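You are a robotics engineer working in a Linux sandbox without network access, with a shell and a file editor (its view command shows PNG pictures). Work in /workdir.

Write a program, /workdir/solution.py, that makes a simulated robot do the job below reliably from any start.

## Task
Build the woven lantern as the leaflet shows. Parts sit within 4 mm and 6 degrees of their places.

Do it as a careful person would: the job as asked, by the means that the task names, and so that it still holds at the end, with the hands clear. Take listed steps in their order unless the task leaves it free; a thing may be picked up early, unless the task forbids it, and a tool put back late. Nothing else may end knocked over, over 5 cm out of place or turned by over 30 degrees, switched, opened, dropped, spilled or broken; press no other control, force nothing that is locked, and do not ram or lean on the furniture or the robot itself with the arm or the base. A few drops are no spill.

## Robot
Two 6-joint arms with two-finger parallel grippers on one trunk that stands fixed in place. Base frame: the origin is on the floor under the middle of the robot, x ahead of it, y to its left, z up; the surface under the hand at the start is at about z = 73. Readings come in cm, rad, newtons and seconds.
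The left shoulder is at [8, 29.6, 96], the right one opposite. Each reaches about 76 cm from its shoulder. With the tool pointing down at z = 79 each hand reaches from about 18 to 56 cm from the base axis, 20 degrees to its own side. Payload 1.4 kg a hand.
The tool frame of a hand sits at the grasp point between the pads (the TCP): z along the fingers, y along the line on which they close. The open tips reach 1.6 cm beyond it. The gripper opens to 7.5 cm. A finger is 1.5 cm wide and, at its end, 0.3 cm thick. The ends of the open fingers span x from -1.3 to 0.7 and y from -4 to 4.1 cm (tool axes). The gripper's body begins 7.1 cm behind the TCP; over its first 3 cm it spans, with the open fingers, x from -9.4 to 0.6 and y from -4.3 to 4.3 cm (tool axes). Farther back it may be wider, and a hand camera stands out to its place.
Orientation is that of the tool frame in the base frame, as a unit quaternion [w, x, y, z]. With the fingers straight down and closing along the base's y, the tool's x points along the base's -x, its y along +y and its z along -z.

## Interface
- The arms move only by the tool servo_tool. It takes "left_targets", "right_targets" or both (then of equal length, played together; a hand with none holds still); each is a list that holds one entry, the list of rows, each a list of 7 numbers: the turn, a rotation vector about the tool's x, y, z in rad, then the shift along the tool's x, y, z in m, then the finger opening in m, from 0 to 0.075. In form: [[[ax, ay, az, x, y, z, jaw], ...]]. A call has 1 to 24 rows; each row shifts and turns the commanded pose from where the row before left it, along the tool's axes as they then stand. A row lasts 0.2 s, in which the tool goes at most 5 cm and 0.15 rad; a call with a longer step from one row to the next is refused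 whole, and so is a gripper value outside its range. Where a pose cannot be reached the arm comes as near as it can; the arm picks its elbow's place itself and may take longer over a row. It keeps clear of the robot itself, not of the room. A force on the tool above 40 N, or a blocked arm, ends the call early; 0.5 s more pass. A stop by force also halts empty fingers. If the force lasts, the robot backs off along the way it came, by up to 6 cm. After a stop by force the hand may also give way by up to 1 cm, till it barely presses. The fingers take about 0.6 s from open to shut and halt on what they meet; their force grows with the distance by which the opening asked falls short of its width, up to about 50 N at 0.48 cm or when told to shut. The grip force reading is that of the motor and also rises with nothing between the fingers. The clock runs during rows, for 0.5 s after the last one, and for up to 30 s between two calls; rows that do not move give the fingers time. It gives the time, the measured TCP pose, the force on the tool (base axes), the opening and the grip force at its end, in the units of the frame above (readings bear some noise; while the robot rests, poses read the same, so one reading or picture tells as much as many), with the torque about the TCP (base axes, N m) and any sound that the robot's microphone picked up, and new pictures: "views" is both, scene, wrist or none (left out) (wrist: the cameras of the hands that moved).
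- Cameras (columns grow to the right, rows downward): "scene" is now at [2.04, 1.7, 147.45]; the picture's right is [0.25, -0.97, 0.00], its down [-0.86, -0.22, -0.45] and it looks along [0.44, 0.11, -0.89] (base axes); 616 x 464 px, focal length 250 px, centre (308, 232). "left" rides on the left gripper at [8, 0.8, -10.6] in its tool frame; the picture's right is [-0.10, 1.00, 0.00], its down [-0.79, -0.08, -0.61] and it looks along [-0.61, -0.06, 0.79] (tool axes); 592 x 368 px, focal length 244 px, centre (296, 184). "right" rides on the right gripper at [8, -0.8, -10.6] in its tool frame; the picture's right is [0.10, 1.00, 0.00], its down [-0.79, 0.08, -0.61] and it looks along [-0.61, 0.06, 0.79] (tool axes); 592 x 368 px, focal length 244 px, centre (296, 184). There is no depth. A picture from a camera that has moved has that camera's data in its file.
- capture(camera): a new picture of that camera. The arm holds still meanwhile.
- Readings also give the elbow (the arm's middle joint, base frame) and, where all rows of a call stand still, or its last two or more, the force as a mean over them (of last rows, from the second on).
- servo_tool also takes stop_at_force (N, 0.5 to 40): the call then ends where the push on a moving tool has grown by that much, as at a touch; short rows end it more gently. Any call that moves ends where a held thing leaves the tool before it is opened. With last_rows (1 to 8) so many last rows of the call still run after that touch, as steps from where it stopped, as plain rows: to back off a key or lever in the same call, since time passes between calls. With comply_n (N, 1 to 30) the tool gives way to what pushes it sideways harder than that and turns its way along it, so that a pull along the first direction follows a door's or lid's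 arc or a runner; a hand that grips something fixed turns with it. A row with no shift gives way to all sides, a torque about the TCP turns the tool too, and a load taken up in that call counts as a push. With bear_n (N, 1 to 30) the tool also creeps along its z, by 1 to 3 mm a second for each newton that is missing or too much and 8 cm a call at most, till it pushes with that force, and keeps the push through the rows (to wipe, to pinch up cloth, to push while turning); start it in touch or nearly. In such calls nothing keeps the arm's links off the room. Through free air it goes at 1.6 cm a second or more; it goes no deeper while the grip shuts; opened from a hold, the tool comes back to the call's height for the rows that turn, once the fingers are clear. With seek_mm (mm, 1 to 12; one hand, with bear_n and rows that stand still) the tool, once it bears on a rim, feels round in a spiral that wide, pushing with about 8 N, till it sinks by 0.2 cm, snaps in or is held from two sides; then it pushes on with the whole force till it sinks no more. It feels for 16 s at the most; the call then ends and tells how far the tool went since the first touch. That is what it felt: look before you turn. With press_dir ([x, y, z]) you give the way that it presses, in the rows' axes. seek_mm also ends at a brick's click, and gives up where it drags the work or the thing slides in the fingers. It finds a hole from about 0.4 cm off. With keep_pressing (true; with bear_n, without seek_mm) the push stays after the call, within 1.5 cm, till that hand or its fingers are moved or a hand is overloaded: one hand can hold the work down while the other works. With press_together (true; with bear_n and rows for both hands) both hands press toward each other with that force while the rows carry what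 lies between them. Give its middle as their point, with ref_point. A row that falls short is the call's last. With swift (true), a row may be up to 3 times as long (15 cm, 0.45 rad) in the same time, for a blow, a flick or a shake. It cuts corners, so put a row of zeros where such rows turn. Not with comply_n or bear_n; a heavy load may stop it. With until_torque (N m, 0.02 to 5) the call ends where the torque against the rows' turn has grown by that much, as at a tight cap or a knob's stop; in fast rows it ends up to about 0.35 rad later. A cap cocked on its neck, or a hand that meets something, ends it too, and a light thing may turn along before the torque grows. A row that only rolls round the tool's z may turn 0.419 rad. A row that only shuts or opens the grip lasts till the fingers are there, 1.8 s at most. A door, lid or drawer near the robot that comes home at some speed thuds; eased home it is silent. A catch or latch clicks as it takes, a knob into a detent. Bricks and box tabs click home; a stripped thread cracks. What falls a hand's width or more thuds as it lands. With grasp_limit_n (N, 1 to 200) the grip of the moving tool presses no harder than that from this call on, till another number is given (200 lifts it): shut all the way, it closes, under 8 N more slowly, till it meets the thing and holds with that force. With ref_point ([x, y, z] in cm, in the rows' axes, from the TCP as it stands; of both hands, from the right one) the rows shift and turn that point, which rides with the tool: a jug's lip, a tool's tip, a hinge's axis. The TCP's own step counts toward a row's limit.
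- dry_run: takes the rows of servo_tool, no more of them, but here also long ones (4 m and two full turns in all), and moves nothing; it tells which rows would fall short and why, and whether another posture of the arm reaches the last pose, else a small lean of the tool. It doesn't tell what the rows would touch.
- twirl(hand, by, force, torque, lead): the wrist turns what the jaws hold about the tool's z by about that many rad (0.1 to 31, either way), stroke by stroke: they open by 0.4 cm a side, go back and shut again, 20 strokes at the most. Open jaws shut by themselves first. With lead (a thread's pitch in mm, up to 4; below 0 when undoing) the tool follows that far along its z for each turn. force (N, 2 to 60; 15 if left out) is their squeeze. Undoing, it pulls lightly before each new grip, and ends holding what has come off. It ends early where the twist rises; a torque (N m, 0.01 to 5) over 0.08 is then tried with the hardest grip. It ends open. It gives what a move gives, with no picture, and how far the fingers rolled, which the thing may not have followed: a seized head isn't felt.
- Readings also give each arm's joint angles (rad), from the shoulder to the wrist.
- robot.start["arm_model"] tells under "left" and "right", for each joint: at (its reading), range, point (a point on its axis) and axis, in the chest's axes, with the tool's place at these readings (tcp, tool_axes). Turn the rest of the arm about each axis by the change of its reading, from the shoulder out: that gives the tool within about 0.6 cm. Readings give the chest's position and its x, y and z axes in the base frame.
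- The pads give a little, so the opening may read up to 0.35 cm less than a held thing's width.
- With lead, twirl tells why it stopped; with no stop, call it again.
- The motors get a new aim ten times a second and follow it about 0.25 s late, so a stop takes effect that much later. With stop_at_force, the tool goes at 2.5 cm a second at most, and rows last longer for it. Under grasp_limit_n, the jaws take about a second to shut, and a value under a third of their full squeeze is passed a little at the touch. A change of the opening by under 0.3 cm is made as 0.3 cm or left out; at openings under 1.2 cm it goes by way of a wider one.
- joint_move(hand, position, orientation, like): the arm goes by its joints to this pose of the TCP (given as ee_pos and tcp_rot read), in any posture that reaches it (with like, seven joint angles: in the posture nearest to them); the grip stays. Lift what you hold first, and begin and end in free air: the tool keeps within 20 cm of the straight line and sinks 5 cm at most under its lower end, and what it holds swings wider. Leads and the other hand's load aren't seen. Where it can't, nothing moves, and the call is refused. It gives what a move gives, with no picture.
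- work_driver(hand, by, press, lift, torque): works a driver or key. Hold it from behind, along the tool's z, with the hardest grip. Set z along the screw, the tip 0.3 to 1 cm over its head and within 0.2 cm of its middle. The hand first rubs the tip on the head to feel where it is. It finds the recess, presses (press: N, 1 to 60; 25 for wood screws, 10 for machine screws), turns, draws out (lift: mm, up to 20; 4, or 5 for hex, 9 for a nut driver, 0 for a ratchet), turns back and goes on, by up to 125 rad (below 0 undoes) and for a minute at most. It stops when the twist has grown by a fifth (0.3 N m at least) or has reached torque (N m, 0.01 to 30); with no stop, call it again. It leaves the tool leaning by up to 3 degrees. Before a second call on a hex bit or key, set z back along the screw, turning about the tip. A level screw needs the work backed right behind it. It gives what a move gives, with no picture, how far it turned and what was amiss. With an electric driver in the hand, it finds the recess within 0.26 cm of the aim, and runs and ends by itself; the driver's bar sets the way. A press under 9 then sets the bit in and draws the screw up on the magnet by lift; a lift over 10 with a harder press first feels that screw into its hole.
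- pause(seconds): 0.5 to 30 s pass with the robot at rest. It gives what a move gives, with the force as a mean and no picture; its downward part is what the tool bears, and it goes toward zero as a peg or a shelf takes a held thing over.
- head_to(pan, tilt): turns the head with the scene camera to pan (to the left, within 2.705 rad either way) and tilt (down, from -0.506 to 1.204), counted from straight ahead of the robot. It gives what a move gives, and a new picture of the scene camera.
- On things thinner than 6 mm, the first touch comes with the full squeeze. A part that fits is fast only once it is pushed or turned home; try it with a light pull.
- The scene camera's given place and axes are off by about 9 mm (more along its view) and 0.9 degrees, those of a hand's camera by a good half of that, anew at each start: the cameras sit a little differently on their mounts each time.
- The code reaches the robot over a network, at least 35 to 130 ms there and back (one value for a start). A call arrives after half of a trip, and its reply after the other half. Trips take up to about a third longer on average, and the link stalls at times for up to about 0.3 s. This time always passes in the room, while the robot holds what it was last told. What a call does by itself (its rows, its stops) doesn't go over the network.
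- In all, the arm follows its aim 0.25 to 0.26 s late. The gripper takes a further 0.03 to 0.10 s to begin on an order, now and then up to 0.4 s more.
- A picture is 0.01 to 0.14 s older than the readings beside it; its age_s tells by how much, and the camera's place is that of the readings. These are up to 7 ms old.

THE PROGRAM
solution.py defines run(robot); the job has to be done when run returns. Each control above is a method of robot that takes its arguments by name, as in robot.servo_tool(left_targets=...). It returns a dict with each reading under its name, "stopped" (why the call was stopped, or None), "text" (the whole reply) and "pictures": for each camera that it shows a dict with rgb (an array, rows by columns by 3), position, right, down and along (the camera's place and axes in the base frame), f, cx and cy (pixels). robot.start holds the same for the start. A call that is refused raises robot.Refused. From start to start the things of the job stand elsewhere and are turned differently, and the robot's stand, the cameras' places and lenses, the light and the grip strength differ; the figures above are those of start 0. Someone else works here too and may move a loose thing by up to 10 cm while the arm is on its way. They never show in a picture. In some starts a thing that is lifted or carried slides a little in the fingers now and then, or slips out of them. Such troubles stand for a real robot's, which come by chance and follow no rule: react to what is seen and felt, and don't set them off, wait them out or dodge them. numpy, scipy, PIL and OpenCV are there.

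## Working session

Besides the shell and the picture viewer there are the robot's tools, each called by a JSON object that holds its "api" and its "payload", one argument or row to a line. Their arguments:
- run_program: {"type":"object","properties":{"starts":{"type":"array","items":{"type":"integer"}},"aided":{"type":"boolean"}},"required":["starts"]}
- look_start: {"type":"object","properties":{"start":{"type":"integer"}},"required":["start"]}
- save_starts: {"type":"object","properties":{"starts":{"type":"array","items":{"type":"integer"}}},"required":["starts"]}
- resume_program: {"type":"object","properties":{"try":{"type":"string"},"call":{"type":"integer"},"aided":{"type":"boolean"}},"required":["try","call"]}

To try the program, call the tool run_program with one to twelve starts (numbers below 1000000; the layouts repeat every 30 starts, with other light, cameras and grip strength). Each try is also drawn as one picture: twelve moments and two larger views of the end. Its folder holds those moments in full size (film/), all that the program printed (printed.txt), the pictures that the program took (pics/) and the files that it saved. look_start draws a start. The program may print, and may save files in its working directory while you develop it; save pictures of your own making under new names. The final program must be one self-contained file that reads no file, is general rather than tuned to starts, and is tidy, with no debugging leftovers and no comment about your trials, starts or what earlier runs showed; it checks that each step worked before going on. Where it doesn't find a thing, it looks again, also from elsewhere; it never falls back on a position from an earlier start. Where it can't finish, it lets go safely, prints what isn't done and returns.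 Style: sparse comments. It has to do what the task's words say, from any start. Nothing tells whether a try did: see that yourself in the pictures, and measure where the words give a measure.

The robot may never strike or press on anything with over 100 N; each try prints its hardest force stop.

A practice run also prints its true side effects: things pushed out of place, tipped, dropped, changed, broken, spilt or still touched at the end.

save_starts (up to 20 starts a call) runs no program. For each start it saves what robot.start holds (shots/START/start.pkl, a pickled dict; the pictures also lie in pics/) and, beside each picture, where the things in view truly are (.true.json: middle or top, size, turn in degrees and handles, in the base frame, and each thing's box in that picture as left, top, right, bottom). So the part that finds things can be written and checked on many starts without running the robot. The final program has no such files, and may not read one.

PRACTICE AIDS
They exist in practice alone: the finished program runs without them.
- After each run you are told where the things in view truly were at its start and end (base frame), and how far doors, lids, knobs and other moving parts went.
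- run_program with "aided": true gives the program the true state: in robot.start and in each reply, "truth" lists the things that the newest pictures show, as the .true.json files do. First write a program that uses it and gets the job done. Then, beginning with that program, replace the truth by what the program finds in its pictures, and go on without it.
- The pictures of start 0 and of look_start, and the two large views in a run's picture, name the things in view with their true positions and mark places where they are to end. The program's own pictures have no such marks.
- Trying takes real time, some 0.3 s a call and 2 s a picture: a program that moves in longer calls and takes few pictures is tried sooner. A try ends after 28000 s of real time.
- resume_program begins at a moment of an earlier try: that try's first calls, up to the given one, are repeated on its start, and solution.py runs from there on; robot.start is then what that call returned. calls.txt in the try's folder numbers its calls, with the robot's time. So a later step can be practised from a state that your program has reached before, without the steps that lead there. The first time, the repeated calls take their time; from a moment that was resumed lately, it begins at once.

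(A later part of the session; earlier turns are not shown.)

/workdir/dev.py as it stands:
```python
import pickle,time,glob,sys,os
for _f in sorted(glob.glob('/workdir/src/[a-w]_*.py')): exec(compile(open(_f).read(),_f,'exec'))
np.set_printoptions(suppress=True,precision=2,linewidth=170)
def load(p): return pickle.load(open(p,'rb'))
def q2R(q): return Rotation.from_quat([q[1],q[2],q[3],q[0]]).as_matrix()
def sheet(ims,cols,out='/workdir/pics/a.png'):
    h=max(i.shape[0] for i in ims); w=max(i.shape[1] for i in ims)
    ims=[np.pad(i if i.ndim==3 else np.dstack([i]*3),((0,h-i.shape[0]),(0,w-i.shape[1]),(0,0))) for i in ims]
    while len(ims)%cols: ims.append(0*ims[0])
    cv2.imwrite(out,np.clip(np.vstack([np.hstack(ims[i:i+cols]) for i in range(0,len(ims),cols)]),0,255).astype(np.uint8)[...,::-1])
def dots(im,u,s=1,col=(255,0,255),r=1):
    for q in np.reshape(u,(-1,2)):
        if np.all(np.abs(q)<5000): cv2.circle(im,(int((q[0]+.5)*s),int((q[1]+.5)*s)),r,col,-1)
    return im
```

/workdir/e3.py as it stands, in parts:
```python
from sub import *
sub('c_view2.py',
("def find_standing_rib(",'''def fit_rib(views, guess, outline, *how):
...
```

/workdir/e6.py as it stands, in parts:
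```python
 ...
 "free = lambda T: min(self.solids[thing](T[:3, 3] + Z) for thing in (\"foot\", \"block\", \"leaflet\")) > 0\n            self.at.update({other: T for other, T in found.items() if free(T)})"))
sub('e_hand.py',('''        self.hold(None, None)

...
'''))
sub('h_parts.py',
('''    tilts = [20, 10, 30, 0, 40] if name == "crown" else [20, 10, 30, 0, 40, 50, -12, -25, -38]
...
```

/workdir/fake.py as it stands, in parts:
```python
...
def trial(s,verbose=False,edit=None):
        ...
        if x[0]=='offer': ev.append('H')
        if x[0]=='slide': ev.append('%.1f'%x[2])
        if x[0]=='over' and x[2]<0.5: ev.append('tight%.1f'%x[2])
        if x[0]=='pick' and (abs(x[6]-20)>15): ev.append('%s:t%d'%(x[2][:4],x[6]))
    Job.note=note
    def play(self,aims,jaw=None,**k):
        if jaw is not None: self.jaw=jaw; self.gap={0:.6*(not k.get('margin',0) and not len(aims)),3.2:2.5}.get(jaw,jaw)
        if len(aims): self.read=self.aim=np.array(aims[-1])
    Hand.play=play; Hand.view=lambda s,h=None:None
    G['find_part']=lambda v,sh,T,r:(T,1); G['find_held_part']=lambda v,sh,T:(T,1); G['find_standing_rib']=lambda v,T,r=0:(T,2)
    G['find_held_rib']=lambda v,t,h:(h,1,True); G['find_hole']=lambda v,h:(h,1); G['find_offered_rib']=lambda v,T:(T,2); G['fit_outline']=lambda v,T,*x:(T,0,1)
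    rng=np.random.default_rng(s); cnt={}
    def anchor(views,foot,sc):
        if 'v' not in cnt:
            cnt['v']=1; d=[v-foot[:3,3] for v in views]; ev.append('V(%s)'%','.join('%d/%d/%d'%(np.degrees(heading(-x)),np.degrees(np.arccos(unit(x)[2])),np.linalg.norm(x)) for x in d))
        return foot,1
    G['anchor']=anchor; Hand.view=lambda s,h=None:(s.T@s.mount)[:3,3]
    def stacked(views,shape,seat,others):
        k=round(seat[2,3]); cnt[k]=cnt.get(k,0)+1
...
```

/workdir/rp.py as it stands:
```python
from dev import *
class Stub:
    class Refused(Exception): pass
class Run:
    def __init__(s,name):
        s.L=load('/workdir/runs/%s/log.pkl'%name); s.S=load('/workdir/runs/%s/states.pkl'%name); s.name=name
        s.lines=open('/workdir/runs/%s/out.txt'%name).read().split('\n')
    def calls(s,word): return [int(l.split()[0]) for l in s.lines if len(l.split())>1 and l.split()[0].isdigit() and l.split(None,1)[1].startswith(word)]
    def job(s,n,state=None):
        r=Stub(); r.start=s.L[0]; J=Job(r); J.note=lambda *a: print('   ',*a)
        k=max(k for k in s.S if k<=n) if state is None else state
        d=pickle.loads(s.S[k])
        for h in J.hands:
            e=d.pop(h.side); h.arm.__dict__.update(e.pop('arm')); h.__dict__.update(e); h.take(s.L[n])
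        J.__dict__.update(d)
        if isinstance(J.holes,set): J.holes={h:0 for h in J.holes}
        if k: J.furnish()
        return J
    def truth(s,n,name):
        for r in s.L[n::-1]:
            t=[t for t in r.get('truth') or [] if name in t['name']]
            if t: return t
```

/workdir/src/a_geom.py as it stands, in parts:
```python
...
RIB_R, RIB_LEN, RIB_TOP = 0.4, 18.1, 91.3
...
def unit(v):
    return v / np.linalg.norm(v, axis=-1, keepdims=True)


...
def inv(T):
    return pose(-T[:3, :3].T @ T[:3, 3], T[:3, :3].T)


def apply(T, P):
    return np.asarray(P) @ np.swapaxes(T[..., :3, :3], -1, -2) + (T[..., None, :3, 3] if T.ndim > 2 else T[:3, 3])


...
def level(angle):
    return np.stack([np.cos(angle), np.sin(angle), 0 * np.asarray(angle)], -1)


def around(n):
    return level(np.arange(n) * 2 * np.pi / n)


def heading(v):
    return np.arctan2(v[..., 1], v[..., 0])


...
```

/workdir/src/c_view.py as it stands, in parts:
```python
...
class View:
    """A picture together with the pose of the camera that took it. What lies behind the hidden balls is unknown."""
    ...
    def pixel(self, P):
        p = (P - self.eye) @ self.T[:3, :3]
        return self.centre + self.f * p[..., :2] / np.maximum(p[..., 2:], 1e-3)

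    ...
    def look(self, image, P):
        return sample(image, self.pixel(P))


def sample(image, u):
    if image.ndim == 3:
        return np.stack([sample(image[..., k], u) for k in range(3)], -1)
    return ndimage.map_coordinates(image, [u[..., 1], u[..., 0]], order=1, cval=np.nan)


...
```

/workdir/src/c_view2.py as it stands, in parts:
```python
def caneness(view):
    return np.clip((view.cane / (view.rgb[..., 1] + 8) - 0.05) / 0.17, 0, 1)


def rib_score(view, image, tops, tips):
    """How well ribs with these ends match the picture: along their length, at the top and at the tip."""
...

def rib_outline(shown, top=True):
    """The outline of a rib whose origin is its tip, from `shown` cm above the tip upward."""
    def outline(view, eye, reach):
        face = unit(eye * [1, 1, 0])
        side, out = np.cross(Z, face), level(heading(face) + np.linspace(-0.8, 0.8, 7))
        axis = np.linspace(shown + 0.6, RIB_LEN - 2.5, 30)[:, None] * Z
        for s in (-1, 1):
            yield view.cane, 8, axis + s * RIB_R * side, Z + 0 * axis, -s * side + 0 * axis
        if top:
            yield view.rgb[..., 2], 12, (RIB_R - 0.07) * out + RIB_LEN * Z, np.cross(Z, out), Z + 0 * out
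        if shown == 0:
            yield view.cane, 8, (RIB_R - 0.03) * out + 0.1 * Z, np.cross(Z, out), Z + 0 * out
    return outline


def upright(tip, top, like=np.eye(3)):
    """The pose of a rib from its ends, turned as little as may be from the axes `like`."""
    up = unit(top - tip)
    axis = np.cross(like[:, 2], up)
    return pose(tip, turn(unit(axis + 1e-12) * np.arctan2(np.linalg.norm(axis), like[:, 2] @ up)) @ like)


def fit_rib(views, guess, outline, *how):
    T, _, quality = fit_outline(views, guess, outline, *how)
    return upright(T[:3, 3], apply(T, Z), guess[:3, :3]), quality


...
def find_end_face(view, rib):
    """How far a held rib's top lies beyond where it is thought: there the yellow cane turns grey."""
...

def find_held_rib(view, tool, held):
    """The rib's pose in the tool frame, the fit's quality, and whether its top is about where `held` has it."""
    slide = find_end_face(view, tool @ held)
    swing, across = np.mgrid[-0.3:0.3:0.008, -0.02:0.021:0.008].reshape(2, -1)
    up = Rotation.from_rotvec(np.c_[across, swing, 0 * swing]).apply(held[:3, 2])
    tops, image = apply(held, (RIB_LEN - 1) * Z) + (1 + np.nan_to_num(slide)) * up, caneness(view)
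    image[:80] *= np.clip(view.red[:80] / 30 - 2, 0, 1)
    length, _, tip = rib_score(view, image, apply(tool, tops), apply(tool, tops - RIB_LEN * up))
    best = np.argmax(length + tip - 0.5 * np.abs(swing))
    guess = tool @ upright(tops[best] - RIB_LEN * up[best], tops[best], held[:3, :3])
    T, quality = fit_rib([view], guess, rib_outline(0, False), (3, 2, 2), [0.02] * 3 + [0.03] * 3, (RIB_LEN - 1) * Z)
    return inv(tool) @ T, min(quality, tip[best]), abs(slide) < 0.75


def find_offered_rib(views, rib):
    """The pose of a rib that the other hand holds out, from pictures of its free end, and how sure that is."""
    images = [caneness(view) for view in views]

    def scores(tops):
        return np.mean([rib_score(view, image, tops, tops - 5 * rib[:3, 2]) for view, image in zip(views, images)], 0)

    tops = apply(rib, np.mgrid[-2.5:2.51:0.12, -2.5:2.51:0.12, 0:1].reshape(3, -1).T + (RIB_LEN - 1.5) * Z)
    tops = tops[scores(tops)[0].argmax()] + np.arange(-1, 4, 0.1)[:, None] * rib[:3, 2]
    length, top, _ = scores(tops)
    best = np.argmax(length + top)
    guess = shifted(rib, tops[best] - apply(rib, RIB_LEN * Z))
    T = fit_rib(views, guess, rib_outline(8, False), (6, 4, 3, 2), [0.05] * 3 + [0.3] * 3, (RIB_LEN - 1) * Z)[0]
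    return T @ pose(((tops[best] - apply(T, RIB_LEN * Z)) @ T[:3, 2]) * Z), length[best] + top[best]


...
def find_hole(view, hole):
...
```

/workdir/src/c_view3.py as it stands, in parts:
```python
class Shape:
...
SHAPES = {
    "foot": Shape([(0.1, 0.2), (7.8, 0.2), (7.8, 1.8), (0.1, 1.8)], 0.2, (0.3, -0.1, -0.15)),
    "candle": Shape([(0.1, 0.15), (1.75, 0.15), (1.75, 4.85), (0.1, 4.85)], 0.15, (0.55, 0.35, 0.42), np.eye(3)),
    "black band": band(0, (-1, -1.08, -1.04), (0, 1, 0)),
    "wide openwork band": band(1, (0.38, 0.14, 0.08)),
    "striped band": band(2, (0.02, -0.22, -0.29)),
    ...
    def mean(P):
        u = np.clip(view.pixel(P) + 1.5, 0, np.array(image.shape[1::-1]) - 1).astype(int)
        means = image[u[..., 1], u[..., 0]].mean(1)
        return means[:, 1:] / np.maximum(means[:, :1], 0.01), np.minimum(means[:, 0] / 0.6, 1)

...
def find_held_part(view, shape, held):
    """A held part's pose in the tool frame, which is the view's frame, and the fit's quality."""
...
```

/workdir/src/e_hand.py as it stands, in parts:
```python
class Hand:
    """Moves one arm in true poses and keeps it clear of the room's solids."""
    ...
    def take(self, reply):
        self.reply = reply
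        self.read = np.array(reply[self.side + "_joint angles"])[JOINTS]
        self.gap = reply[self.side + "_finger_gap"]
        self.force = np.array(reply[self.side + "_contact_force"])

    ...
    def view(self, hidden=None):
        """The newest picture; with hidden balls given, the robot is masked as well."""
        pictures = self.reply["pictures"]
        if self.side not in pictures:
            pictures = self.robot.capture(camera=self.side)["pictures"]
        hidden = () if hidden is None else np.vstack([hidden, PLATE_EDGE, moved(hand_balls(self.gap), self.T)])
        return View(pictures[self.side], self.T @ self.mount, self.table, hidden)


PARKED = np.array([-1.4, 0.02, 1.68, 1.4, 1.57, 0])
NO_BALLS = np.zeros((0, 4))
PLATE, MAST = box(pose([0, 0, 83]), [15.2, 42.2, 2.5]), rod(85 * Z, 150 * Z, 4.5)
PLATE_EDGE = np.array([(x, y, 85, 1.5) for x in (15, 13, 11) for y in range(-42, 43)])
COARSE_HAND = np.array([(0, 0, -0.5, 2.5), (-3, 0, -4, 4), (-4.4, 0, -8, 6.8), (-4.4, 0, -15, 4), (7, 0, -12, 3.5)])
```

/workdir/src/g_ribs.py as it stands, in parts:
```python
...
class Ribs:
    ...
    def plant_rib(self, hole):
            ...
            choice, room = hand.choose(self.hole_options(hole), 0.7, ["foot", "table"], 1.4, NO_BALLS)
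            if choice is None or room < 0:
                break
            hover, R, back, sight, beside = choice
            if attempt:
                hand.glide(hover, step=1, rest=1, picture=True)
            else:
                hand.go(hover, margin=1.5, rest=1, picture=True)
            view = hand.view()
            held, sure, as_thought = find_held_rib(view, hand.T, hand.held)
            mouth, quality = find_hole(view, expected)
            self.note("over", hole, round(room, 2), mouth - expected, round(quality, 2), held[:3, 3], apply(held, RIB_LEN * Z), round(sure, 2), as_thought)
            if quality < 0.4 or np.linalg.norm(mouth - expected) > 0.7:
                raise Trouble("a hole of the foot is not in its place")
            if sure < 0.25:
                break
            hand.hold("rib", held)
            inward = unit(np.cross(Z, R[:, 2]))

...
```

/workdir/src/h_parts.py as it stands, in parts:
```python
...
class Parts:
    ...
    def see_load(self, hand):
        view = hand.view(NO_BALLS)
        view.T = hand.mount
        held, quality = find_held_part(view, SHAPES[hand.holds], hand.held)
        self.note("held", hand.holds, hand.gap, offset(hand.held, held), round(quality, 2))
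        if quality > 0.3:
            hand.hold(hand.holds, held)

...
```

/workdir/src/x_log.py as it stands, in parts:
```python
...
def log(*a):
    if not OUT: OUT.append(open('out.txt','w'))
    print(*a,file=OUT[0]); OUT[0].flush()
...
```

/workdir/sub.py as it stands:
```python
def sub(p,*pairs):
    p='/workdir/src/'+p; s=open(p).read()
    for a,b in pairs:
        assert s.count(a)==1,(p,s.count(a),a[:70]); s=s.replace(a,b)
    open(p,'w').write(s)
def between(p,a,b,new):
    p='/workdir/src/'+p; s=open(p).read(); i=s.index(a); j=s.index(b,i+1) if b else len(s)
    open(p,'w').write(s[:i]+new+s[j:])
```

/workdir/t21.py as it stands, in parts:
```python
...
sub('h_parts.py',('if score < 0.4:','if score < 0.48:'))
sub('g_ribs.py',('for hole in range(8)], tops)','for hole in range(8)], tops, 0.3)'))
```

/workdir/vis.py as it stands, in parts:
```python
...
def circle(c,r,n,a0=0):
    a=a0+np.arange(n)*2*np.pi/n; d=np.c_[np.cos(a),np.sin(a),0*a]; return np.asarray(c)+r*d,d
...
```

View /workdir/pics/a.png

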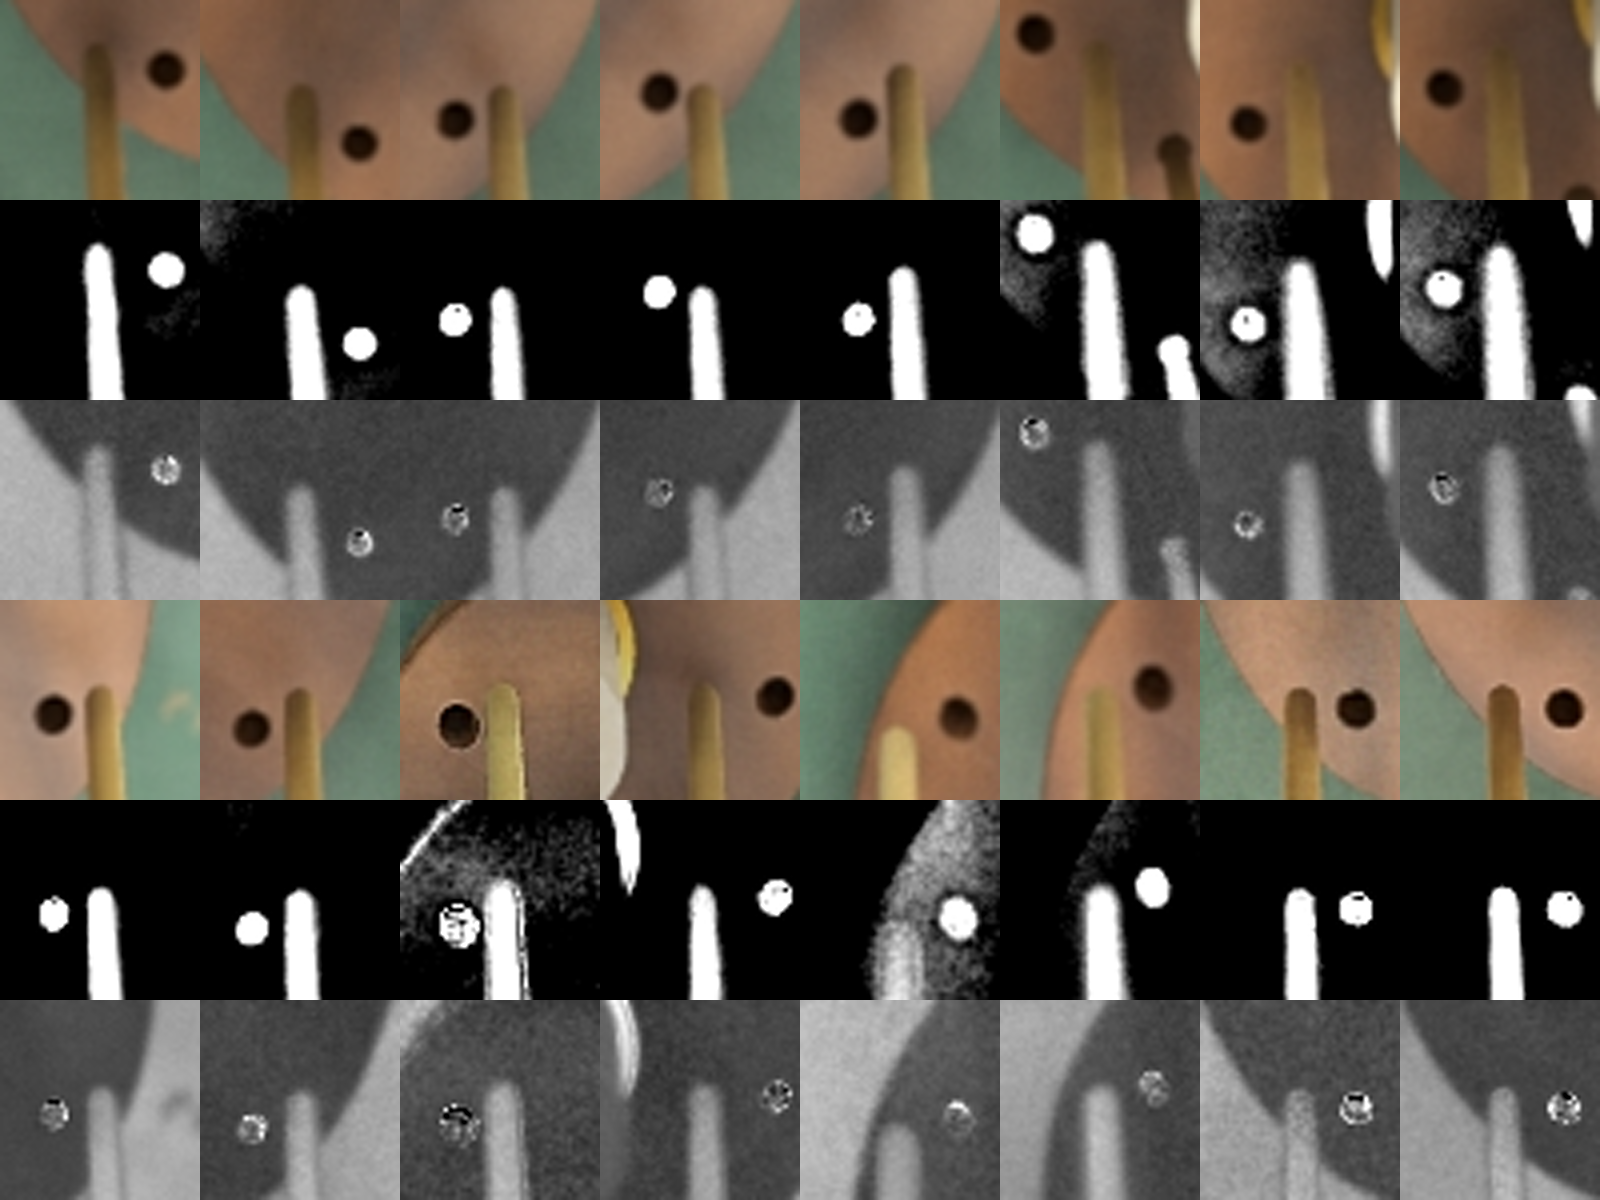

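```bash
cd /workdir && cat > t50.py <<'EOF'
from dev import *
S=load('hover.pkl'); by={}
for s in S:
    v=View(s['pic'],s['T']@s['mount'],s['table']); rib=s['T']@s['held']
    yel=v.tint@np.float32([-1,2,-1]); warm=v.tint[...,0]-v.tint[...,2]
    P=s['mouth']+0.85*around(16); Q=apply(rib,np.arange(0.5,2,.25)[:,None]*Z)
    by.setdefault(s['name'].split(':')[0],[]).append([np.nanmedian(v.look(yel,P)),np.nanmedian(v.look(yel,Q)),np.nanmedian(v.look(warm,Q)),np.nanmedian(v.look(v.red,Q)),np.nanmedian(v.look(v.red,s['mouth']+.2*around(6)))])
for k,a in by.items(): a=np.array(a); print(k,len(a),'min',a.min(0),'max',a.max(0))
EOF
python3 t50.py
```

```text
0204 16 min [ -0.41  -0.08   0.66 111.87  27.3 ] max [ -0.36  -0.01   0.87 210.4   47.1 ]
0238 8 min [ -0.41  -0.08   0.77 107.55  21.03] max [ -0.38  -0.02   0.9  143.24  35.  ]
0245 9 min [-0.4  -0.08  0.75 98.13 23.72] max [ -0.36   0.03   0.97 161.92  44.75]
02531 8 min [-0.42 -0.11  0.7  85.89 18.18] max [ -0.37  -0.01   0.9  137.57  31.73]
02553 10 min [-0.42 -0.07  0.68 83.08 22.46] max [ -0.36   0.04   0.95 148.61  33.78]
02639 11 min [ -0.4   -0.32   0.6  140.5   30.76] max [ -0.36  -0.     0.83 199.43  49.94]
02648 15 min [ -0.4   -0.09   0.64 129.08  32.13] max [ -0.33   0.05   0.89 215.53  52.38]
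02744 9 min [-0.44 -0.11  0.66 95.37 25.19] max [ -0.36  -0.04   0.88 164.37  43.  ]
02783 14 min [ -0.39  -0.1    0.63 121.22  27.86] max [ -0.35   0.03   0.9  190.88  48.51]
02835 3 min [ -0.41  -0.07   0.74 106.15  30.35] max [ -0.4   -0.05   0.99 167.34  33.21]
02837 3 min [ -0.38  -0.07   0.77 134.67  35.64] max [ -0.37  -0.04   0.88 204.98  41.8 ]
02950 11 min [ -0.42  -0.07   0.71 130.34  29.12] max [ -0.36   0.06   0.87 173.36  43.01]
02959 9 min [-0.41 -0.09  0.7  92.29 25.86] max [ -0.38   0.     0.98 147.47  41.69]
03166 8 min [ -0.41  -0.08   0.63 115.25  31.91] max [ -0.35   0.02   0.9  204.93  48.98]
03274 16 min [-0.42 -0.09  0.75 86.47 22.66] max [ -0.37  -0.01   0.91 153.52 123.18]
```

```bash
cd /workdir && cat > t51.py <<'EOF'
from dev import *
S=load('hover.pkl'); s=[s for s in S if s['name']=='03274:252'][0]
v=View(s['pic'],s['T']@s['mount'],s['table']); tool,held=s['T'],s['held']
swing=np.arange(-0.02,0.1,0.008); up=Rotation.from_rotvec(np.c_[0*swing,swing,0*swing]).apply(held[:3,2]); tops=apply(held,(RIB_LEN-1)*Z)+up
im=caneness(v); im[:80]*=np.clip(v.red[:80]/30-2,0,1)
l,_,t=rib_score(v,im,apply(tool,tops),apply(tool,tops-RIB_LEN*up)); print(l,t,v.pixel(apply(tool,tops-RIB_LEN*up))[:,1],sep='\n')
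c=v.pixel(apply(tool,held[:3,3])).round().astype(int); print(v.rgb[c[1]-18:c[1]:2,c[0]].T, v.cane[c[1]-18:c[1]:2,c[0]])
print(find_held_rib(v,tool,held)[0][:3,3],held[:3,3])
EOF
python3 t51.py
```

```text
[0.99 0.99 0.99 0.99 0.99 0.99 0.99 0.99 0.99 0.99 0.99 0.99 0.98 0.97 0.95]
[0.   0.   0.   0.   0.04 0.09 0.2  0.44 0.6  0.78 0.84 0.62 0.4  0.23 0.05]
[53.82 52.38 50.93 49.47 48.01 46.53 45.05 43.56 42.06 40.55 39.03 37.51 35.97 34.43 32.87]
[[ 93.  90.  82.  83.  88.  91.  95.  97. 102.]
 [ 68.  67.  60.  61.  65.  67.  71.  72.  76.]
 [ 53.  49.  35.  34.  37.  37.  38.  38.  41.]] [ 0.11  4.23 15.17 17.45 17.6  19.6  22.32 23.32 23.48]
[ 3.31  0.   17.  ] [ 3.17 -0.   17.08]
```

```bash
cd /workdir && python3 - <<'EOF'
from sub import *
between('c_view2.py','def rib_outline','def upright','''def rib_outline(shown, top=True):
    """The outline of a rib whose origin is its tip, from `shown` cm above the tip upward."""
    def outline(view, eye, reach):
        face = unit(eye * [1, 1, 0])
        side, out = np.cross(Z, face), level(heading(face) + np.linspace(-0.8, 0.8, 7))
        axis = np.linspace(shown + 0.6, RIB_LEN - 2.5, 30)[:, None] * Z
        for s in (-1, 1):
            yield view.cane, 8, axis + s * RIB_R * side, Z + 0 * axis, -s * side + 0 * axis
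        if top:
            yield view.rgb[..., 2], 12, (RIB_R - 0.07) * out + RIB_LEN * Z, np.cross(Z, out), Z + 0 * out
    return outline


''')
between('c_view2.py','def find_held_rib','def find_offered_rib','''def find_held_rib(view, held):
    """A rib's pose in the tool frame, which is the view's; the fit's quality; whether its top is as `held` has it."""
    slide = find_end_face(view, held)
    yellow, warm = view.tint @ np.float32([-1, 2, -1]), view.tint @ np.float32([1, 0, -1])
    image = np.prod(np.clip([3.5 * yellow + 1.3, 3 * warm - 0.4, view.red / 20 - 2], 0, 1), 0)
    swing, across = np.mgrid[-0.3:0.3:0.008, -0.02:0.021:0.008].reshape(2, -1)
    up = Rotation.from_rotvec(np.c_[across, swing, 0 * swing]).apply(held[:3, 2])
    pivot = (RIB_LEN - 1) * Z
    tops = apply(held, pivot) + (1 + np.nan_to_num(slide)) * up
    length, _, tip = rib_score(view, image, tops, tops - RIB_LEN * up)
    best = np.argmax(length + tip - 0.5 * np.abs(swing))
    T = upright(tops[best] - RIB_LEN * up[best], tops[best], held[:3, :3])
    T, quality = fit_rib([view], T, rib_outline(0, False), (3, 2, 2), [0.02, 1e-4, 0.02, 1e-3, 0.03, 1e-3], pivot)
    out = level(heading(apply(inv(T), view.eye)) + np.linspace(-0.7, 0.7, 9))
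    end = lambda *_: [(image, 0.15, (RIB_R - 0.03) * out + 0.1 * Z, np.cross(Z, out), Z + 0 * out)]
    T = fit_rib([view], T, end, (3, 2), [1e-4, 0.02, 1e-4] + [1e-3] * 3, pivot)[0]
    return T, min(quality, tip[best]), abs(slide) < 0.75


''')
sub('g_ribs.py',('find_held_rib(view, hand.T, hand.held)','find_held_rib(hand.own_view(), hand.held)'),
('''            view = hand.view()
            held, sure''','''            held, sure'''),('find_hole(view, expected)','find_hole(hand.view(), expected)'))
sub('h_parts.py',('''        view = hand.view(NO_BALLS)
        view.T = hand.mount
        held, quality = find_held_part(view, SHAPES[hand.holds], hand.held)''','''        held, quality = find_held_part(hand.own_view(NO_BALLS), SHAPES[hand.holds], hand.held)'''))
sub('e_hand.py',('''self.T @ self.mount, self.table, hidden)
''','''self.T @ self.mount, self.table, hidden)

    def own_view(self, hidden=None):
        """The same in the tool frame."""
        view = self.view(hidden)
        view.T = self.mount
        return view
'''))
s=open('fake.py').read().replace("lambda v,t,h:(h,1,True)","lambda v,h:(h,1,True)").replace("Hand.play=play;","Hand.play=play; Hand.own_view=lambda s,h=None:None;"); open('fake.py','w').write(s)
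EOF
cat > t52.py <<'EOF'
from dev import *
S=load('hover.pkl'); D=[]; ims=[]
for s in S:
    v=View(s['pic'],s['mount'],s['table']); T,q,ok=find_held_rib(v,s['held']); a,b=v.pixel(T[:3,3]),v.pixel(s['held'][:3,3]); D.append([*(a-b),q])
    if np.abs(a-b).max()>1.0 or q<0.6:
        c=a.round().astype(int); x0,y0=max(c[0]-16,0),max(c[1]-16,0); k=6
        im=cv2.resize(np.clip(v.rgb[y0:y0+32,x0:x0+32]*1.3,0,255).astype(np.uint8),None,fx=k,fy=k,interpolation=cv2.INTER_CUBIC)
        dots(im,v.pixel(apply(s['held'],RIB_R*around(12)))-[x0,y0],k); dots(im,v.pixel(apply(T,RIB_R*around(12)))-[x0,y0],k,(0,255,255)); cv2.putText(im,s['name']+' %.2f'%q,(2,12),0,.45,(255,255,255)); ims.append(im)
D=np.array(D); print(np.percentile(D,[0,5,25,50,75,95,100],axis=0),len(ims)); sheet(ims[:48],8)
EOF
python3 t52.py
```

```text
[[ -1.18 -11.23   0.43]
 [ -0.49  -1.83   0.55]
 [ -0.13  -0.18   0.74]
 [ -0.06   0.17   0.85]
 [  0.03   0.42   0.9 ]
 [  0.18   0.81   0.94]
 [  0.6   13.6    0.97]] 31
```

View /workdir/pics/a.png

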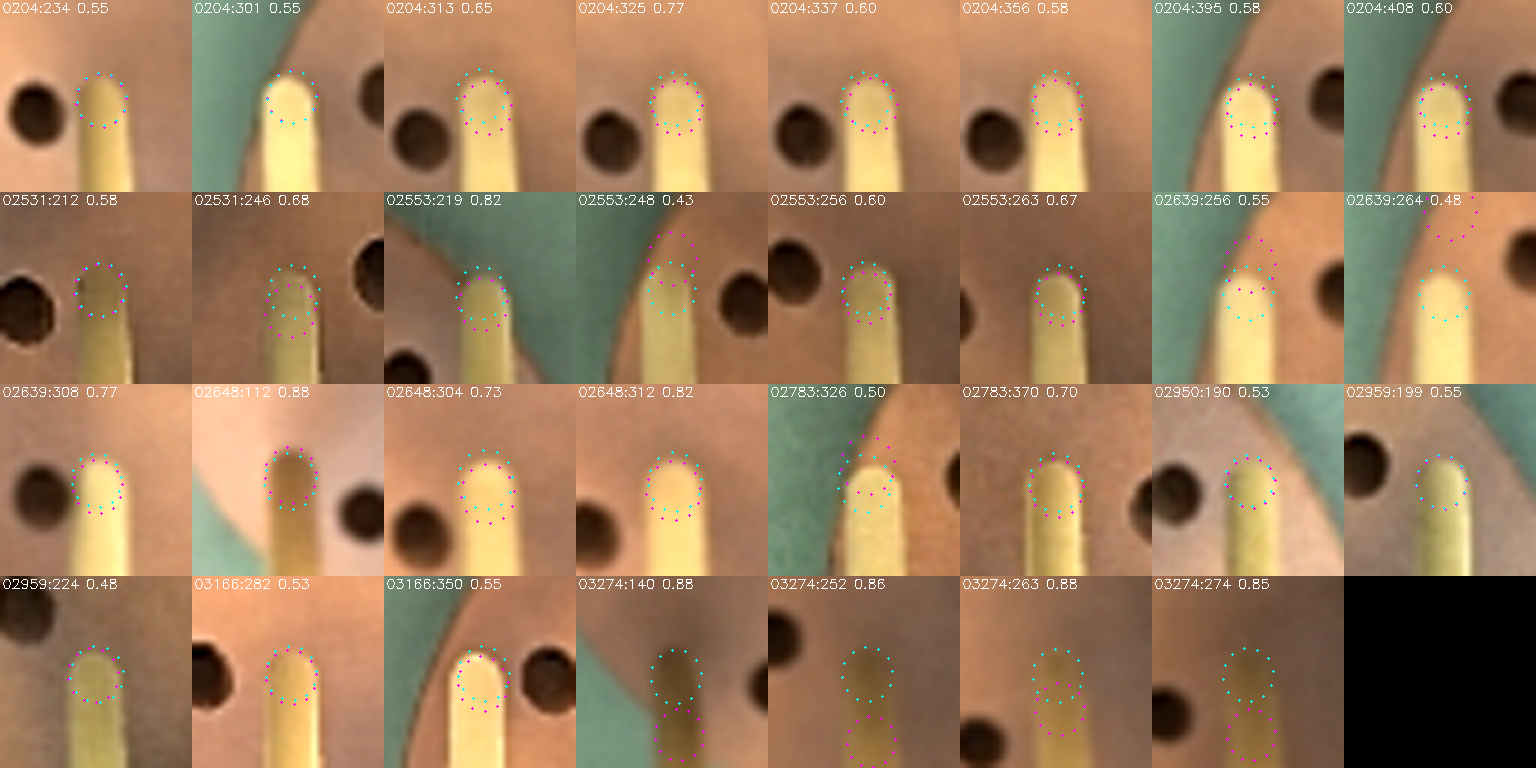

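```bash
cd /workdir && cat > t53.py <<'EOF'
from dev import *
S=load('hover.pkl'); D=[]; ims=[]
def fine(view,T):
    face=heading(apply(inv(T),view.eye)); out=level(face+np.linspace(-1.1,1.1,11)); side=level(face+np.pi/2); axis=np.linspace(.6,2.5,6)[:,None]*Z
    o=lambda *_:[(view.rgb,6,(RIB_R-0.03)*out+0.1*Z,np.cross(Z,out),out)]+[(view.rgb,6,axis+s*RIB_R*side,Z+0*axis,side+0*axis) for s in(-1,1)]
    return fit_rib([view],T,o,(1.5,1.5),[.01]*3+[1e-3]*3,(RIB_LEN-1)*Z)
for s in S:
    v=View(s['pic'],s['mount'],s['table']); T,q,ok=find_held_rib(v,s['held']); F,q2=fine(v,T); a,b=v.pixel(F[:3,3]),v.pixel(T[:3,3])
    g=v.look(v.rgb[...,1],apply(T,np.array([[0,0,.5],[0,0,-1.5]]))); D.append([*(a-b),q2,np.log(g[0]/g[1])])
    if np.abs(a-b).max()>0.9 or q2<0.6:
        c=a.round().astype(int); x0,y0=max(c[0]-12,0),max(c[1]-12,0); k=8
        im=cv2.resize(np.clip(v.rgb[y0:y0+24,x0:x0+24]*1.2,0,255).astype(np.uint8),None,fx=k,fy=k,interpolation=cv2.INTER_CUBIC)
        dots(im,v.pixel(apply(T,RIB_R*around(12)))-[x0,y0],k); dots(im,v.pixel(apply(F,RIB_R*around(12)))-[x0,y0],k,(0,255,255)); cv2.putText(im,s['name']+' %.2f'%q2,(2,12),0,.45,(255,255,255)); ims.append(im)
D=np.array(D); print(np.percentile(D,[0,5,25,50,75,95,100],axis=0),len(ims),np.polyfit(D[:,3],D[:,1],1)); sheet(ims[:32],8)
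EOF
python3 t53.py
```

```text
[[-1.15 -1.4   0.43 -0.7 ]
 [-0.62 -0.95  0.61 -0.57]
 [-0.09 -0.64  0.78 -0.25]
 [ 0.07 -0.37  0.91 -0.05]
 [ 0.23  0.06  1.    0.17]
 [ 0.6   0.64  1.    0.53]
 [ 1.42  1.04  1.    1.6 ]] 26 [ 0.81 -0.26]
```

View /workdir/pics/a.png

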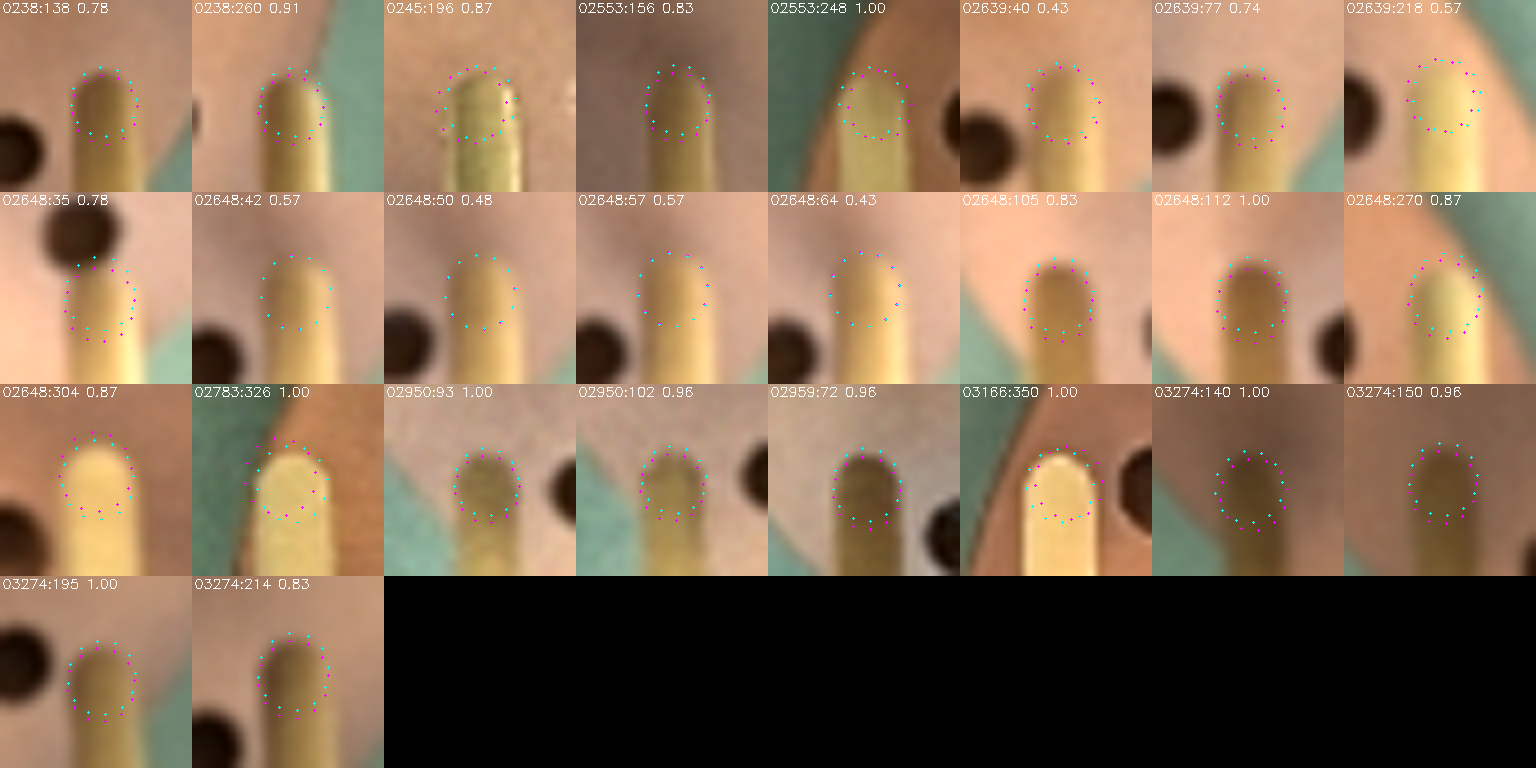

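```bash
cd /workdir && python3 - <<'EOF'
from sub import *
between('c_view2.py','    T = upright(tops[best] - RIB_LEN * up[best]','def find_offered_rib','''    T = upright(tops[best] - RIB_LEN * up[best], tops[best], held[:3, :3])
    out = level(heading(apply(inv(T), view.eye)) + np.r_[np.linspace(-1.1, 1.1, 11), [-np.pi / 2, np.pi / 2] * 6])
    heights = np.r_[[0.1] * 11, np.linspace(0.6, 3, 12)][:, None]
    edges = (RIB_R - 0.03) * out + heights * Z, np.where(heights > 0.1, Z, np.cross(Z, out)), out
    for shown, least, reaches in ((image, 0.1, (3, 2)), (np.dstack([view.rgb, 60 * image]), 8, (1.5, 1.5))):
        outline = lambda *_: [(-shown, least, *edges)]
        T, quality = fit_rib([view], T, outline, reaches, [0.01] * 3 + [1e-3] * 3, pivot)
    return T, min(quality, tip[best]), abs(slide) < 0.75


''')
sub('c_view.py',('for k in range(3)], -1)\n    return ndimage','for k in range(image.shape[2])], -1)\n    return ndimage'))
EOF
cat > t52.py <<'EOF'
from dev import *
S=load('hover.pkl'); D=[]; ims=[]
for i,s in enumerate(S):
    v=View(s['pic'],s['mount'],s['table']); T,q,ok=find_held_rib(v,s['held']); a,b=v.pixel(T[:3,3]),v.pixel(s['held'][:3,3]); D.append([*(a-b),q])
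    if i%3==int(sys.argv[1]) or q<0.65:
        c=a.round().astype(int); x0,y0=max(c[0]-9,0),max(c[1]-9,0); k=8
        im=cv2.resize(np.clip(v.rgb[y0:y0+19,x0:x0+19]*1.2,0,255).astype(np.uint8),None,fx=k,fy=k,interpolation=cv2.INTER_CUBIC)
        dots(im,v.pixel(apply(T,RIB_R*around(12)))-[x0,y0],k,(0,255,255)); cv2.putText(im,s['name']+' %.2f'%q,(2,12),0,.4,(255,255,255)); ims.append(im)
D=np.array(D); print(np.percentile(D,[0,5,25,50,75,95,100],axis=0),len(ims)); sheet(ims[:60],10)
EOF
python3 t52.py 0
```

```text
[[ -1.48 -11.25   0.61]
 [ -0.77  -1.4    0.72]
 [ -0.23  -0.36   0.83]
 [ -0.03  -0.09   0.88]
 [  0.1   -0.     0.91]
 [  0.43   0.38   0.95]
 [  1.14  14.18   1.  ]] 51
```

View /workdir/pics/a.png

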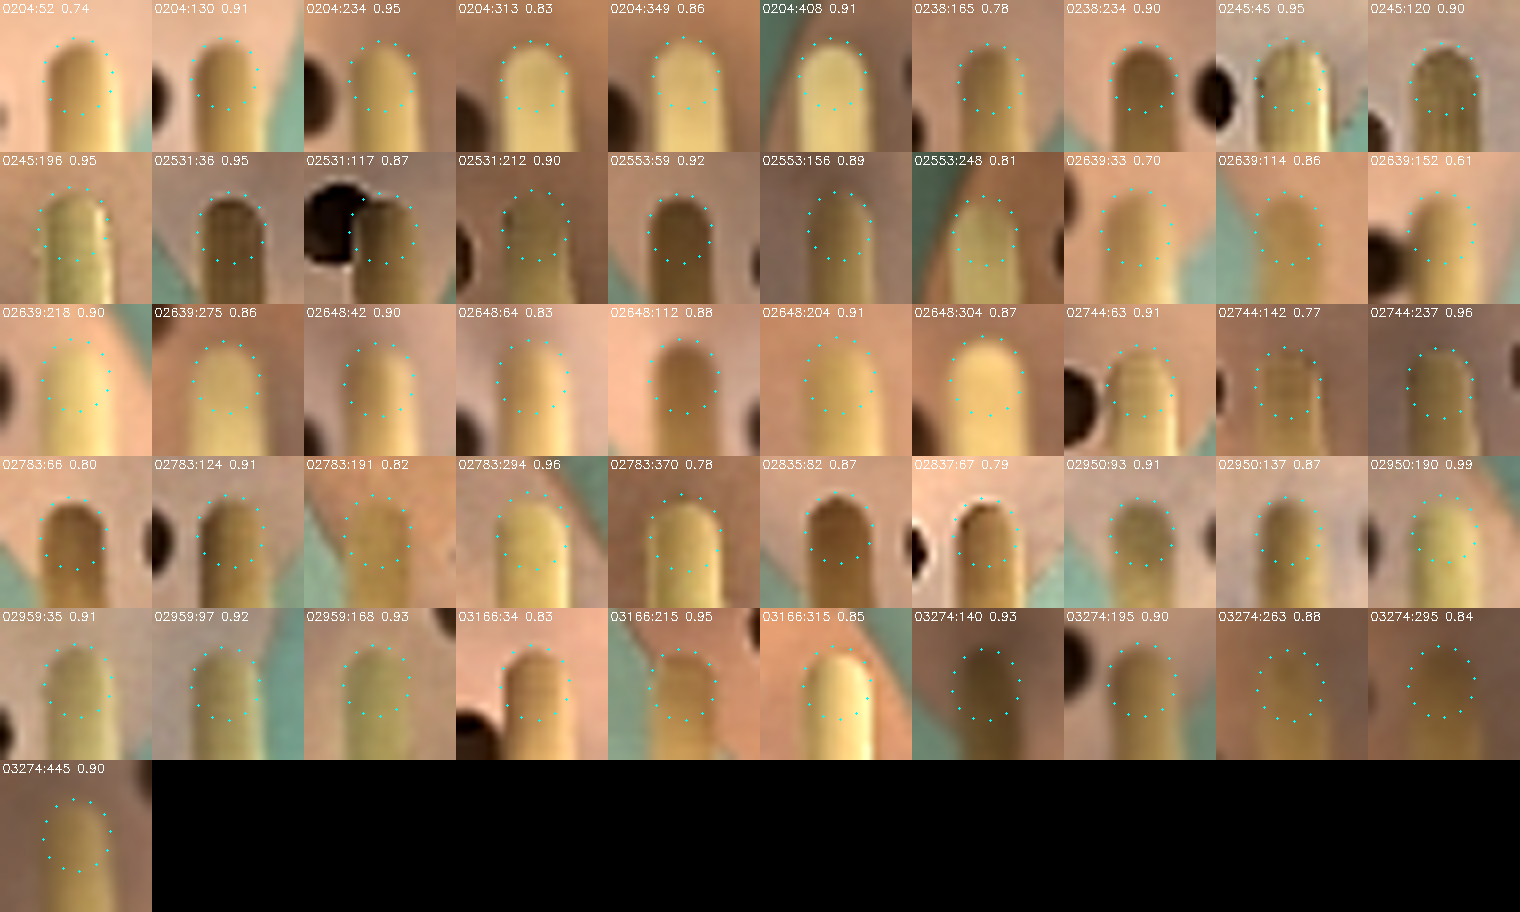

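```bash
cd /workdir && cat > t54.py <<'EOF'
from rp import *
S=load('hover.pkl'); runs={}; D=[]
names={n[:3]+n[9:]:n for n in os.listdir('runs')}
for s in S:
    k,n=s['name'].split(':'); n=int(n)
    if k not in runs: runs={k:Run(names[k])}
    R=runs[k]; v=View(s['pic'],s['mount'],s['table']); held=find_held_rib(v,s['held'])[0]
    i=[j for j,x in enumerate(R.lines) if x.startswith('%d over'%n)][0]+1; rows=[]
    while i<len(R.lines) and R.lines[i].split()[1:2] in(['in'],) or R.lines[i].startswith('  #'):
        w=R.lines[i].split(); i+=1
        if w[0]!='#': rows.append((int(w[0]),float(w[3]),float(w[-1])))
    if not rows or 'felt' in R.lines[i]: continue
    ok=rows[-1][1]<-0.8; J=R.job(n); h=J.left; cam=h.T@h.mount; ray=unit(s['mouth']-cam[:3,3]); rt=unit(np.cross(cam[:3,1],ray)); dn=np.cross(ray,rt); E=[]
    for m,hh,f in rows:
        h.take(R.L[m]); e=apply(h.T,held[:3,3])-s['mouth']; E.append([e@rt,e@dn,e[2],f])
    E=np.array(E)
    if ok: e=np.array([np.interp(-0.1,-E[:,2],E[:,j]) for j in range(4)])
    else: e=E[-1]
    D.append([ok,*e]); 
    if not ok: print(s['name'],e,(v.pixel(held[:3,3])-v.pixel(s['held'][:3,3])).round(1))
D=np.array(D); g=D[D[:,0]>0]; print(len(g),len(D),g[:,1:3].mean(0),g[:,1:3].std(0))
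im=np.full((600,600,3),255,np.uint8); cv2.circle(im,(300,300),100,(0,0,0)); cv2.circle(im,(300,300),200,(0,0,0)); cv2.circle(im,(300,300),2,(0,0,0))
for d in D: cv2.circle(im,tuple(np.clip(300+d[1:3]*500,5,595).astype(int).tolist()),4,(0,160,0) if d[0] else (255,0,0),-1)
sheet([im],1)
EOF
python3 t54.py
```

```text
0204:84 [ 0.06 -0.31 -0.18  3.7 ] [ 0.  -0.2]
0204:349 [-0.38 -0.21  0.16  6.  ] [-0.7 -0.4]
0245:233 [ 0.03 -0.16  0.08  3.3 ] [ 0.2 -1.1]
02553:49 [ 0.15 -0.1   0.03  5.3 ] [ 0.1 -0. ]
02553:248 [-0.12  0.34  0.18  4.4 ] [-0.9  4.7]
02639:33 [-0.1  -0.23  0.32  4.6 ] [-0.1 -0.1]
02639:256 [-0.17  0.33  0.01  4.3 ] [-1.2  5.3]
02639:264 [-0.07  1.12 -0.07  6.9 ] [-1.5 14.2]
02648:35 [-0.02 -0.2   0.55  3.3 ] [ 0.3 -1.5]
02648:42 [-0.03 -0.32  0.46  5.6 ] [0.4 0.1]
02648:50 [-0.03 -0.14  0.52  5.3 ] [ 0.4 -0. ]
02648:57 [-0.07 -0.37  0.35  4.8 ] [0.2 0. ]
02648:64 [ 0.01 -0.41  0.45  3.5 ] [0.5 0. ]
02648:105 [ 0.03 -0.26  0.27  3.5 ] [-0.  -0.3]
02648:304 [-0.02 -0.16  0.27  4.1 ] [-0.  -1.4]
02744:55 [-0.05 -0.17  0.23  3.8 ] [-0.1 -0. ]
02783:50 [ 0.05 -0.29 -0.12  4.3 ] [ 0.2 -0.1]
02783:66 [ 0.08 -0.28 -0.08  8.6 ] [0. 0.]
02783:76 [ 0.06 -0.28 -0.13  3.9 ] [-0.  -0.1]
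02783:166 [-0.07 -0.24  0.16  5.8 ] [-0.1 -0.2]
02783:179 [ 0.06 -0.17  0.11  3.4 ] [-0.  -0.2]
02783:326 [0.07 0.41 0.18 7.1 ] [0.9 3.9]
02835:71 [ 0.03 -0.17 -0.04  5.4 ] [-0.  -0.1]
02837:34 [ 0.13  0.07 -0.1   6.5 ] [-0.  0.]
02950:93 [ 0.02 -0.11  0.04  5.5 ] [-0.1 -0.2]
02950:102 [ 0.09  0.06 -0.06  8.1 ] [-0.1 -0.1]
02950:159 [-0.04 -0.12  0.11  3.5 ] [ 0.3 -0.1]
02959:35 [-0.14 -0.2  -0.02  4.6 ] [-0.3 -0. ]
03274:140 [-0.07 -0.77  0.38  7.1 ] [-1.  -9.9]
03274:252 [-0.26 -1.1   0.34  6.  ] [ -0.7 -11.3]
03274:263 [-0.08 -0.56  0.45  4.1 ] [-0.3 -5.5]
03274:274 [-0.09 -0.93  0.3   6.4 ] [ -0.4 -10. ]
03274:285 [ 0.03 -0.16  0.34  6.8 ] [ 0.1 -0.4]
03274:445 [0.61 0.09 0.26 7.4 ] [ 0.2 -0.2]
113 147 [-0.  -0.1] [0.09 0.09]
```

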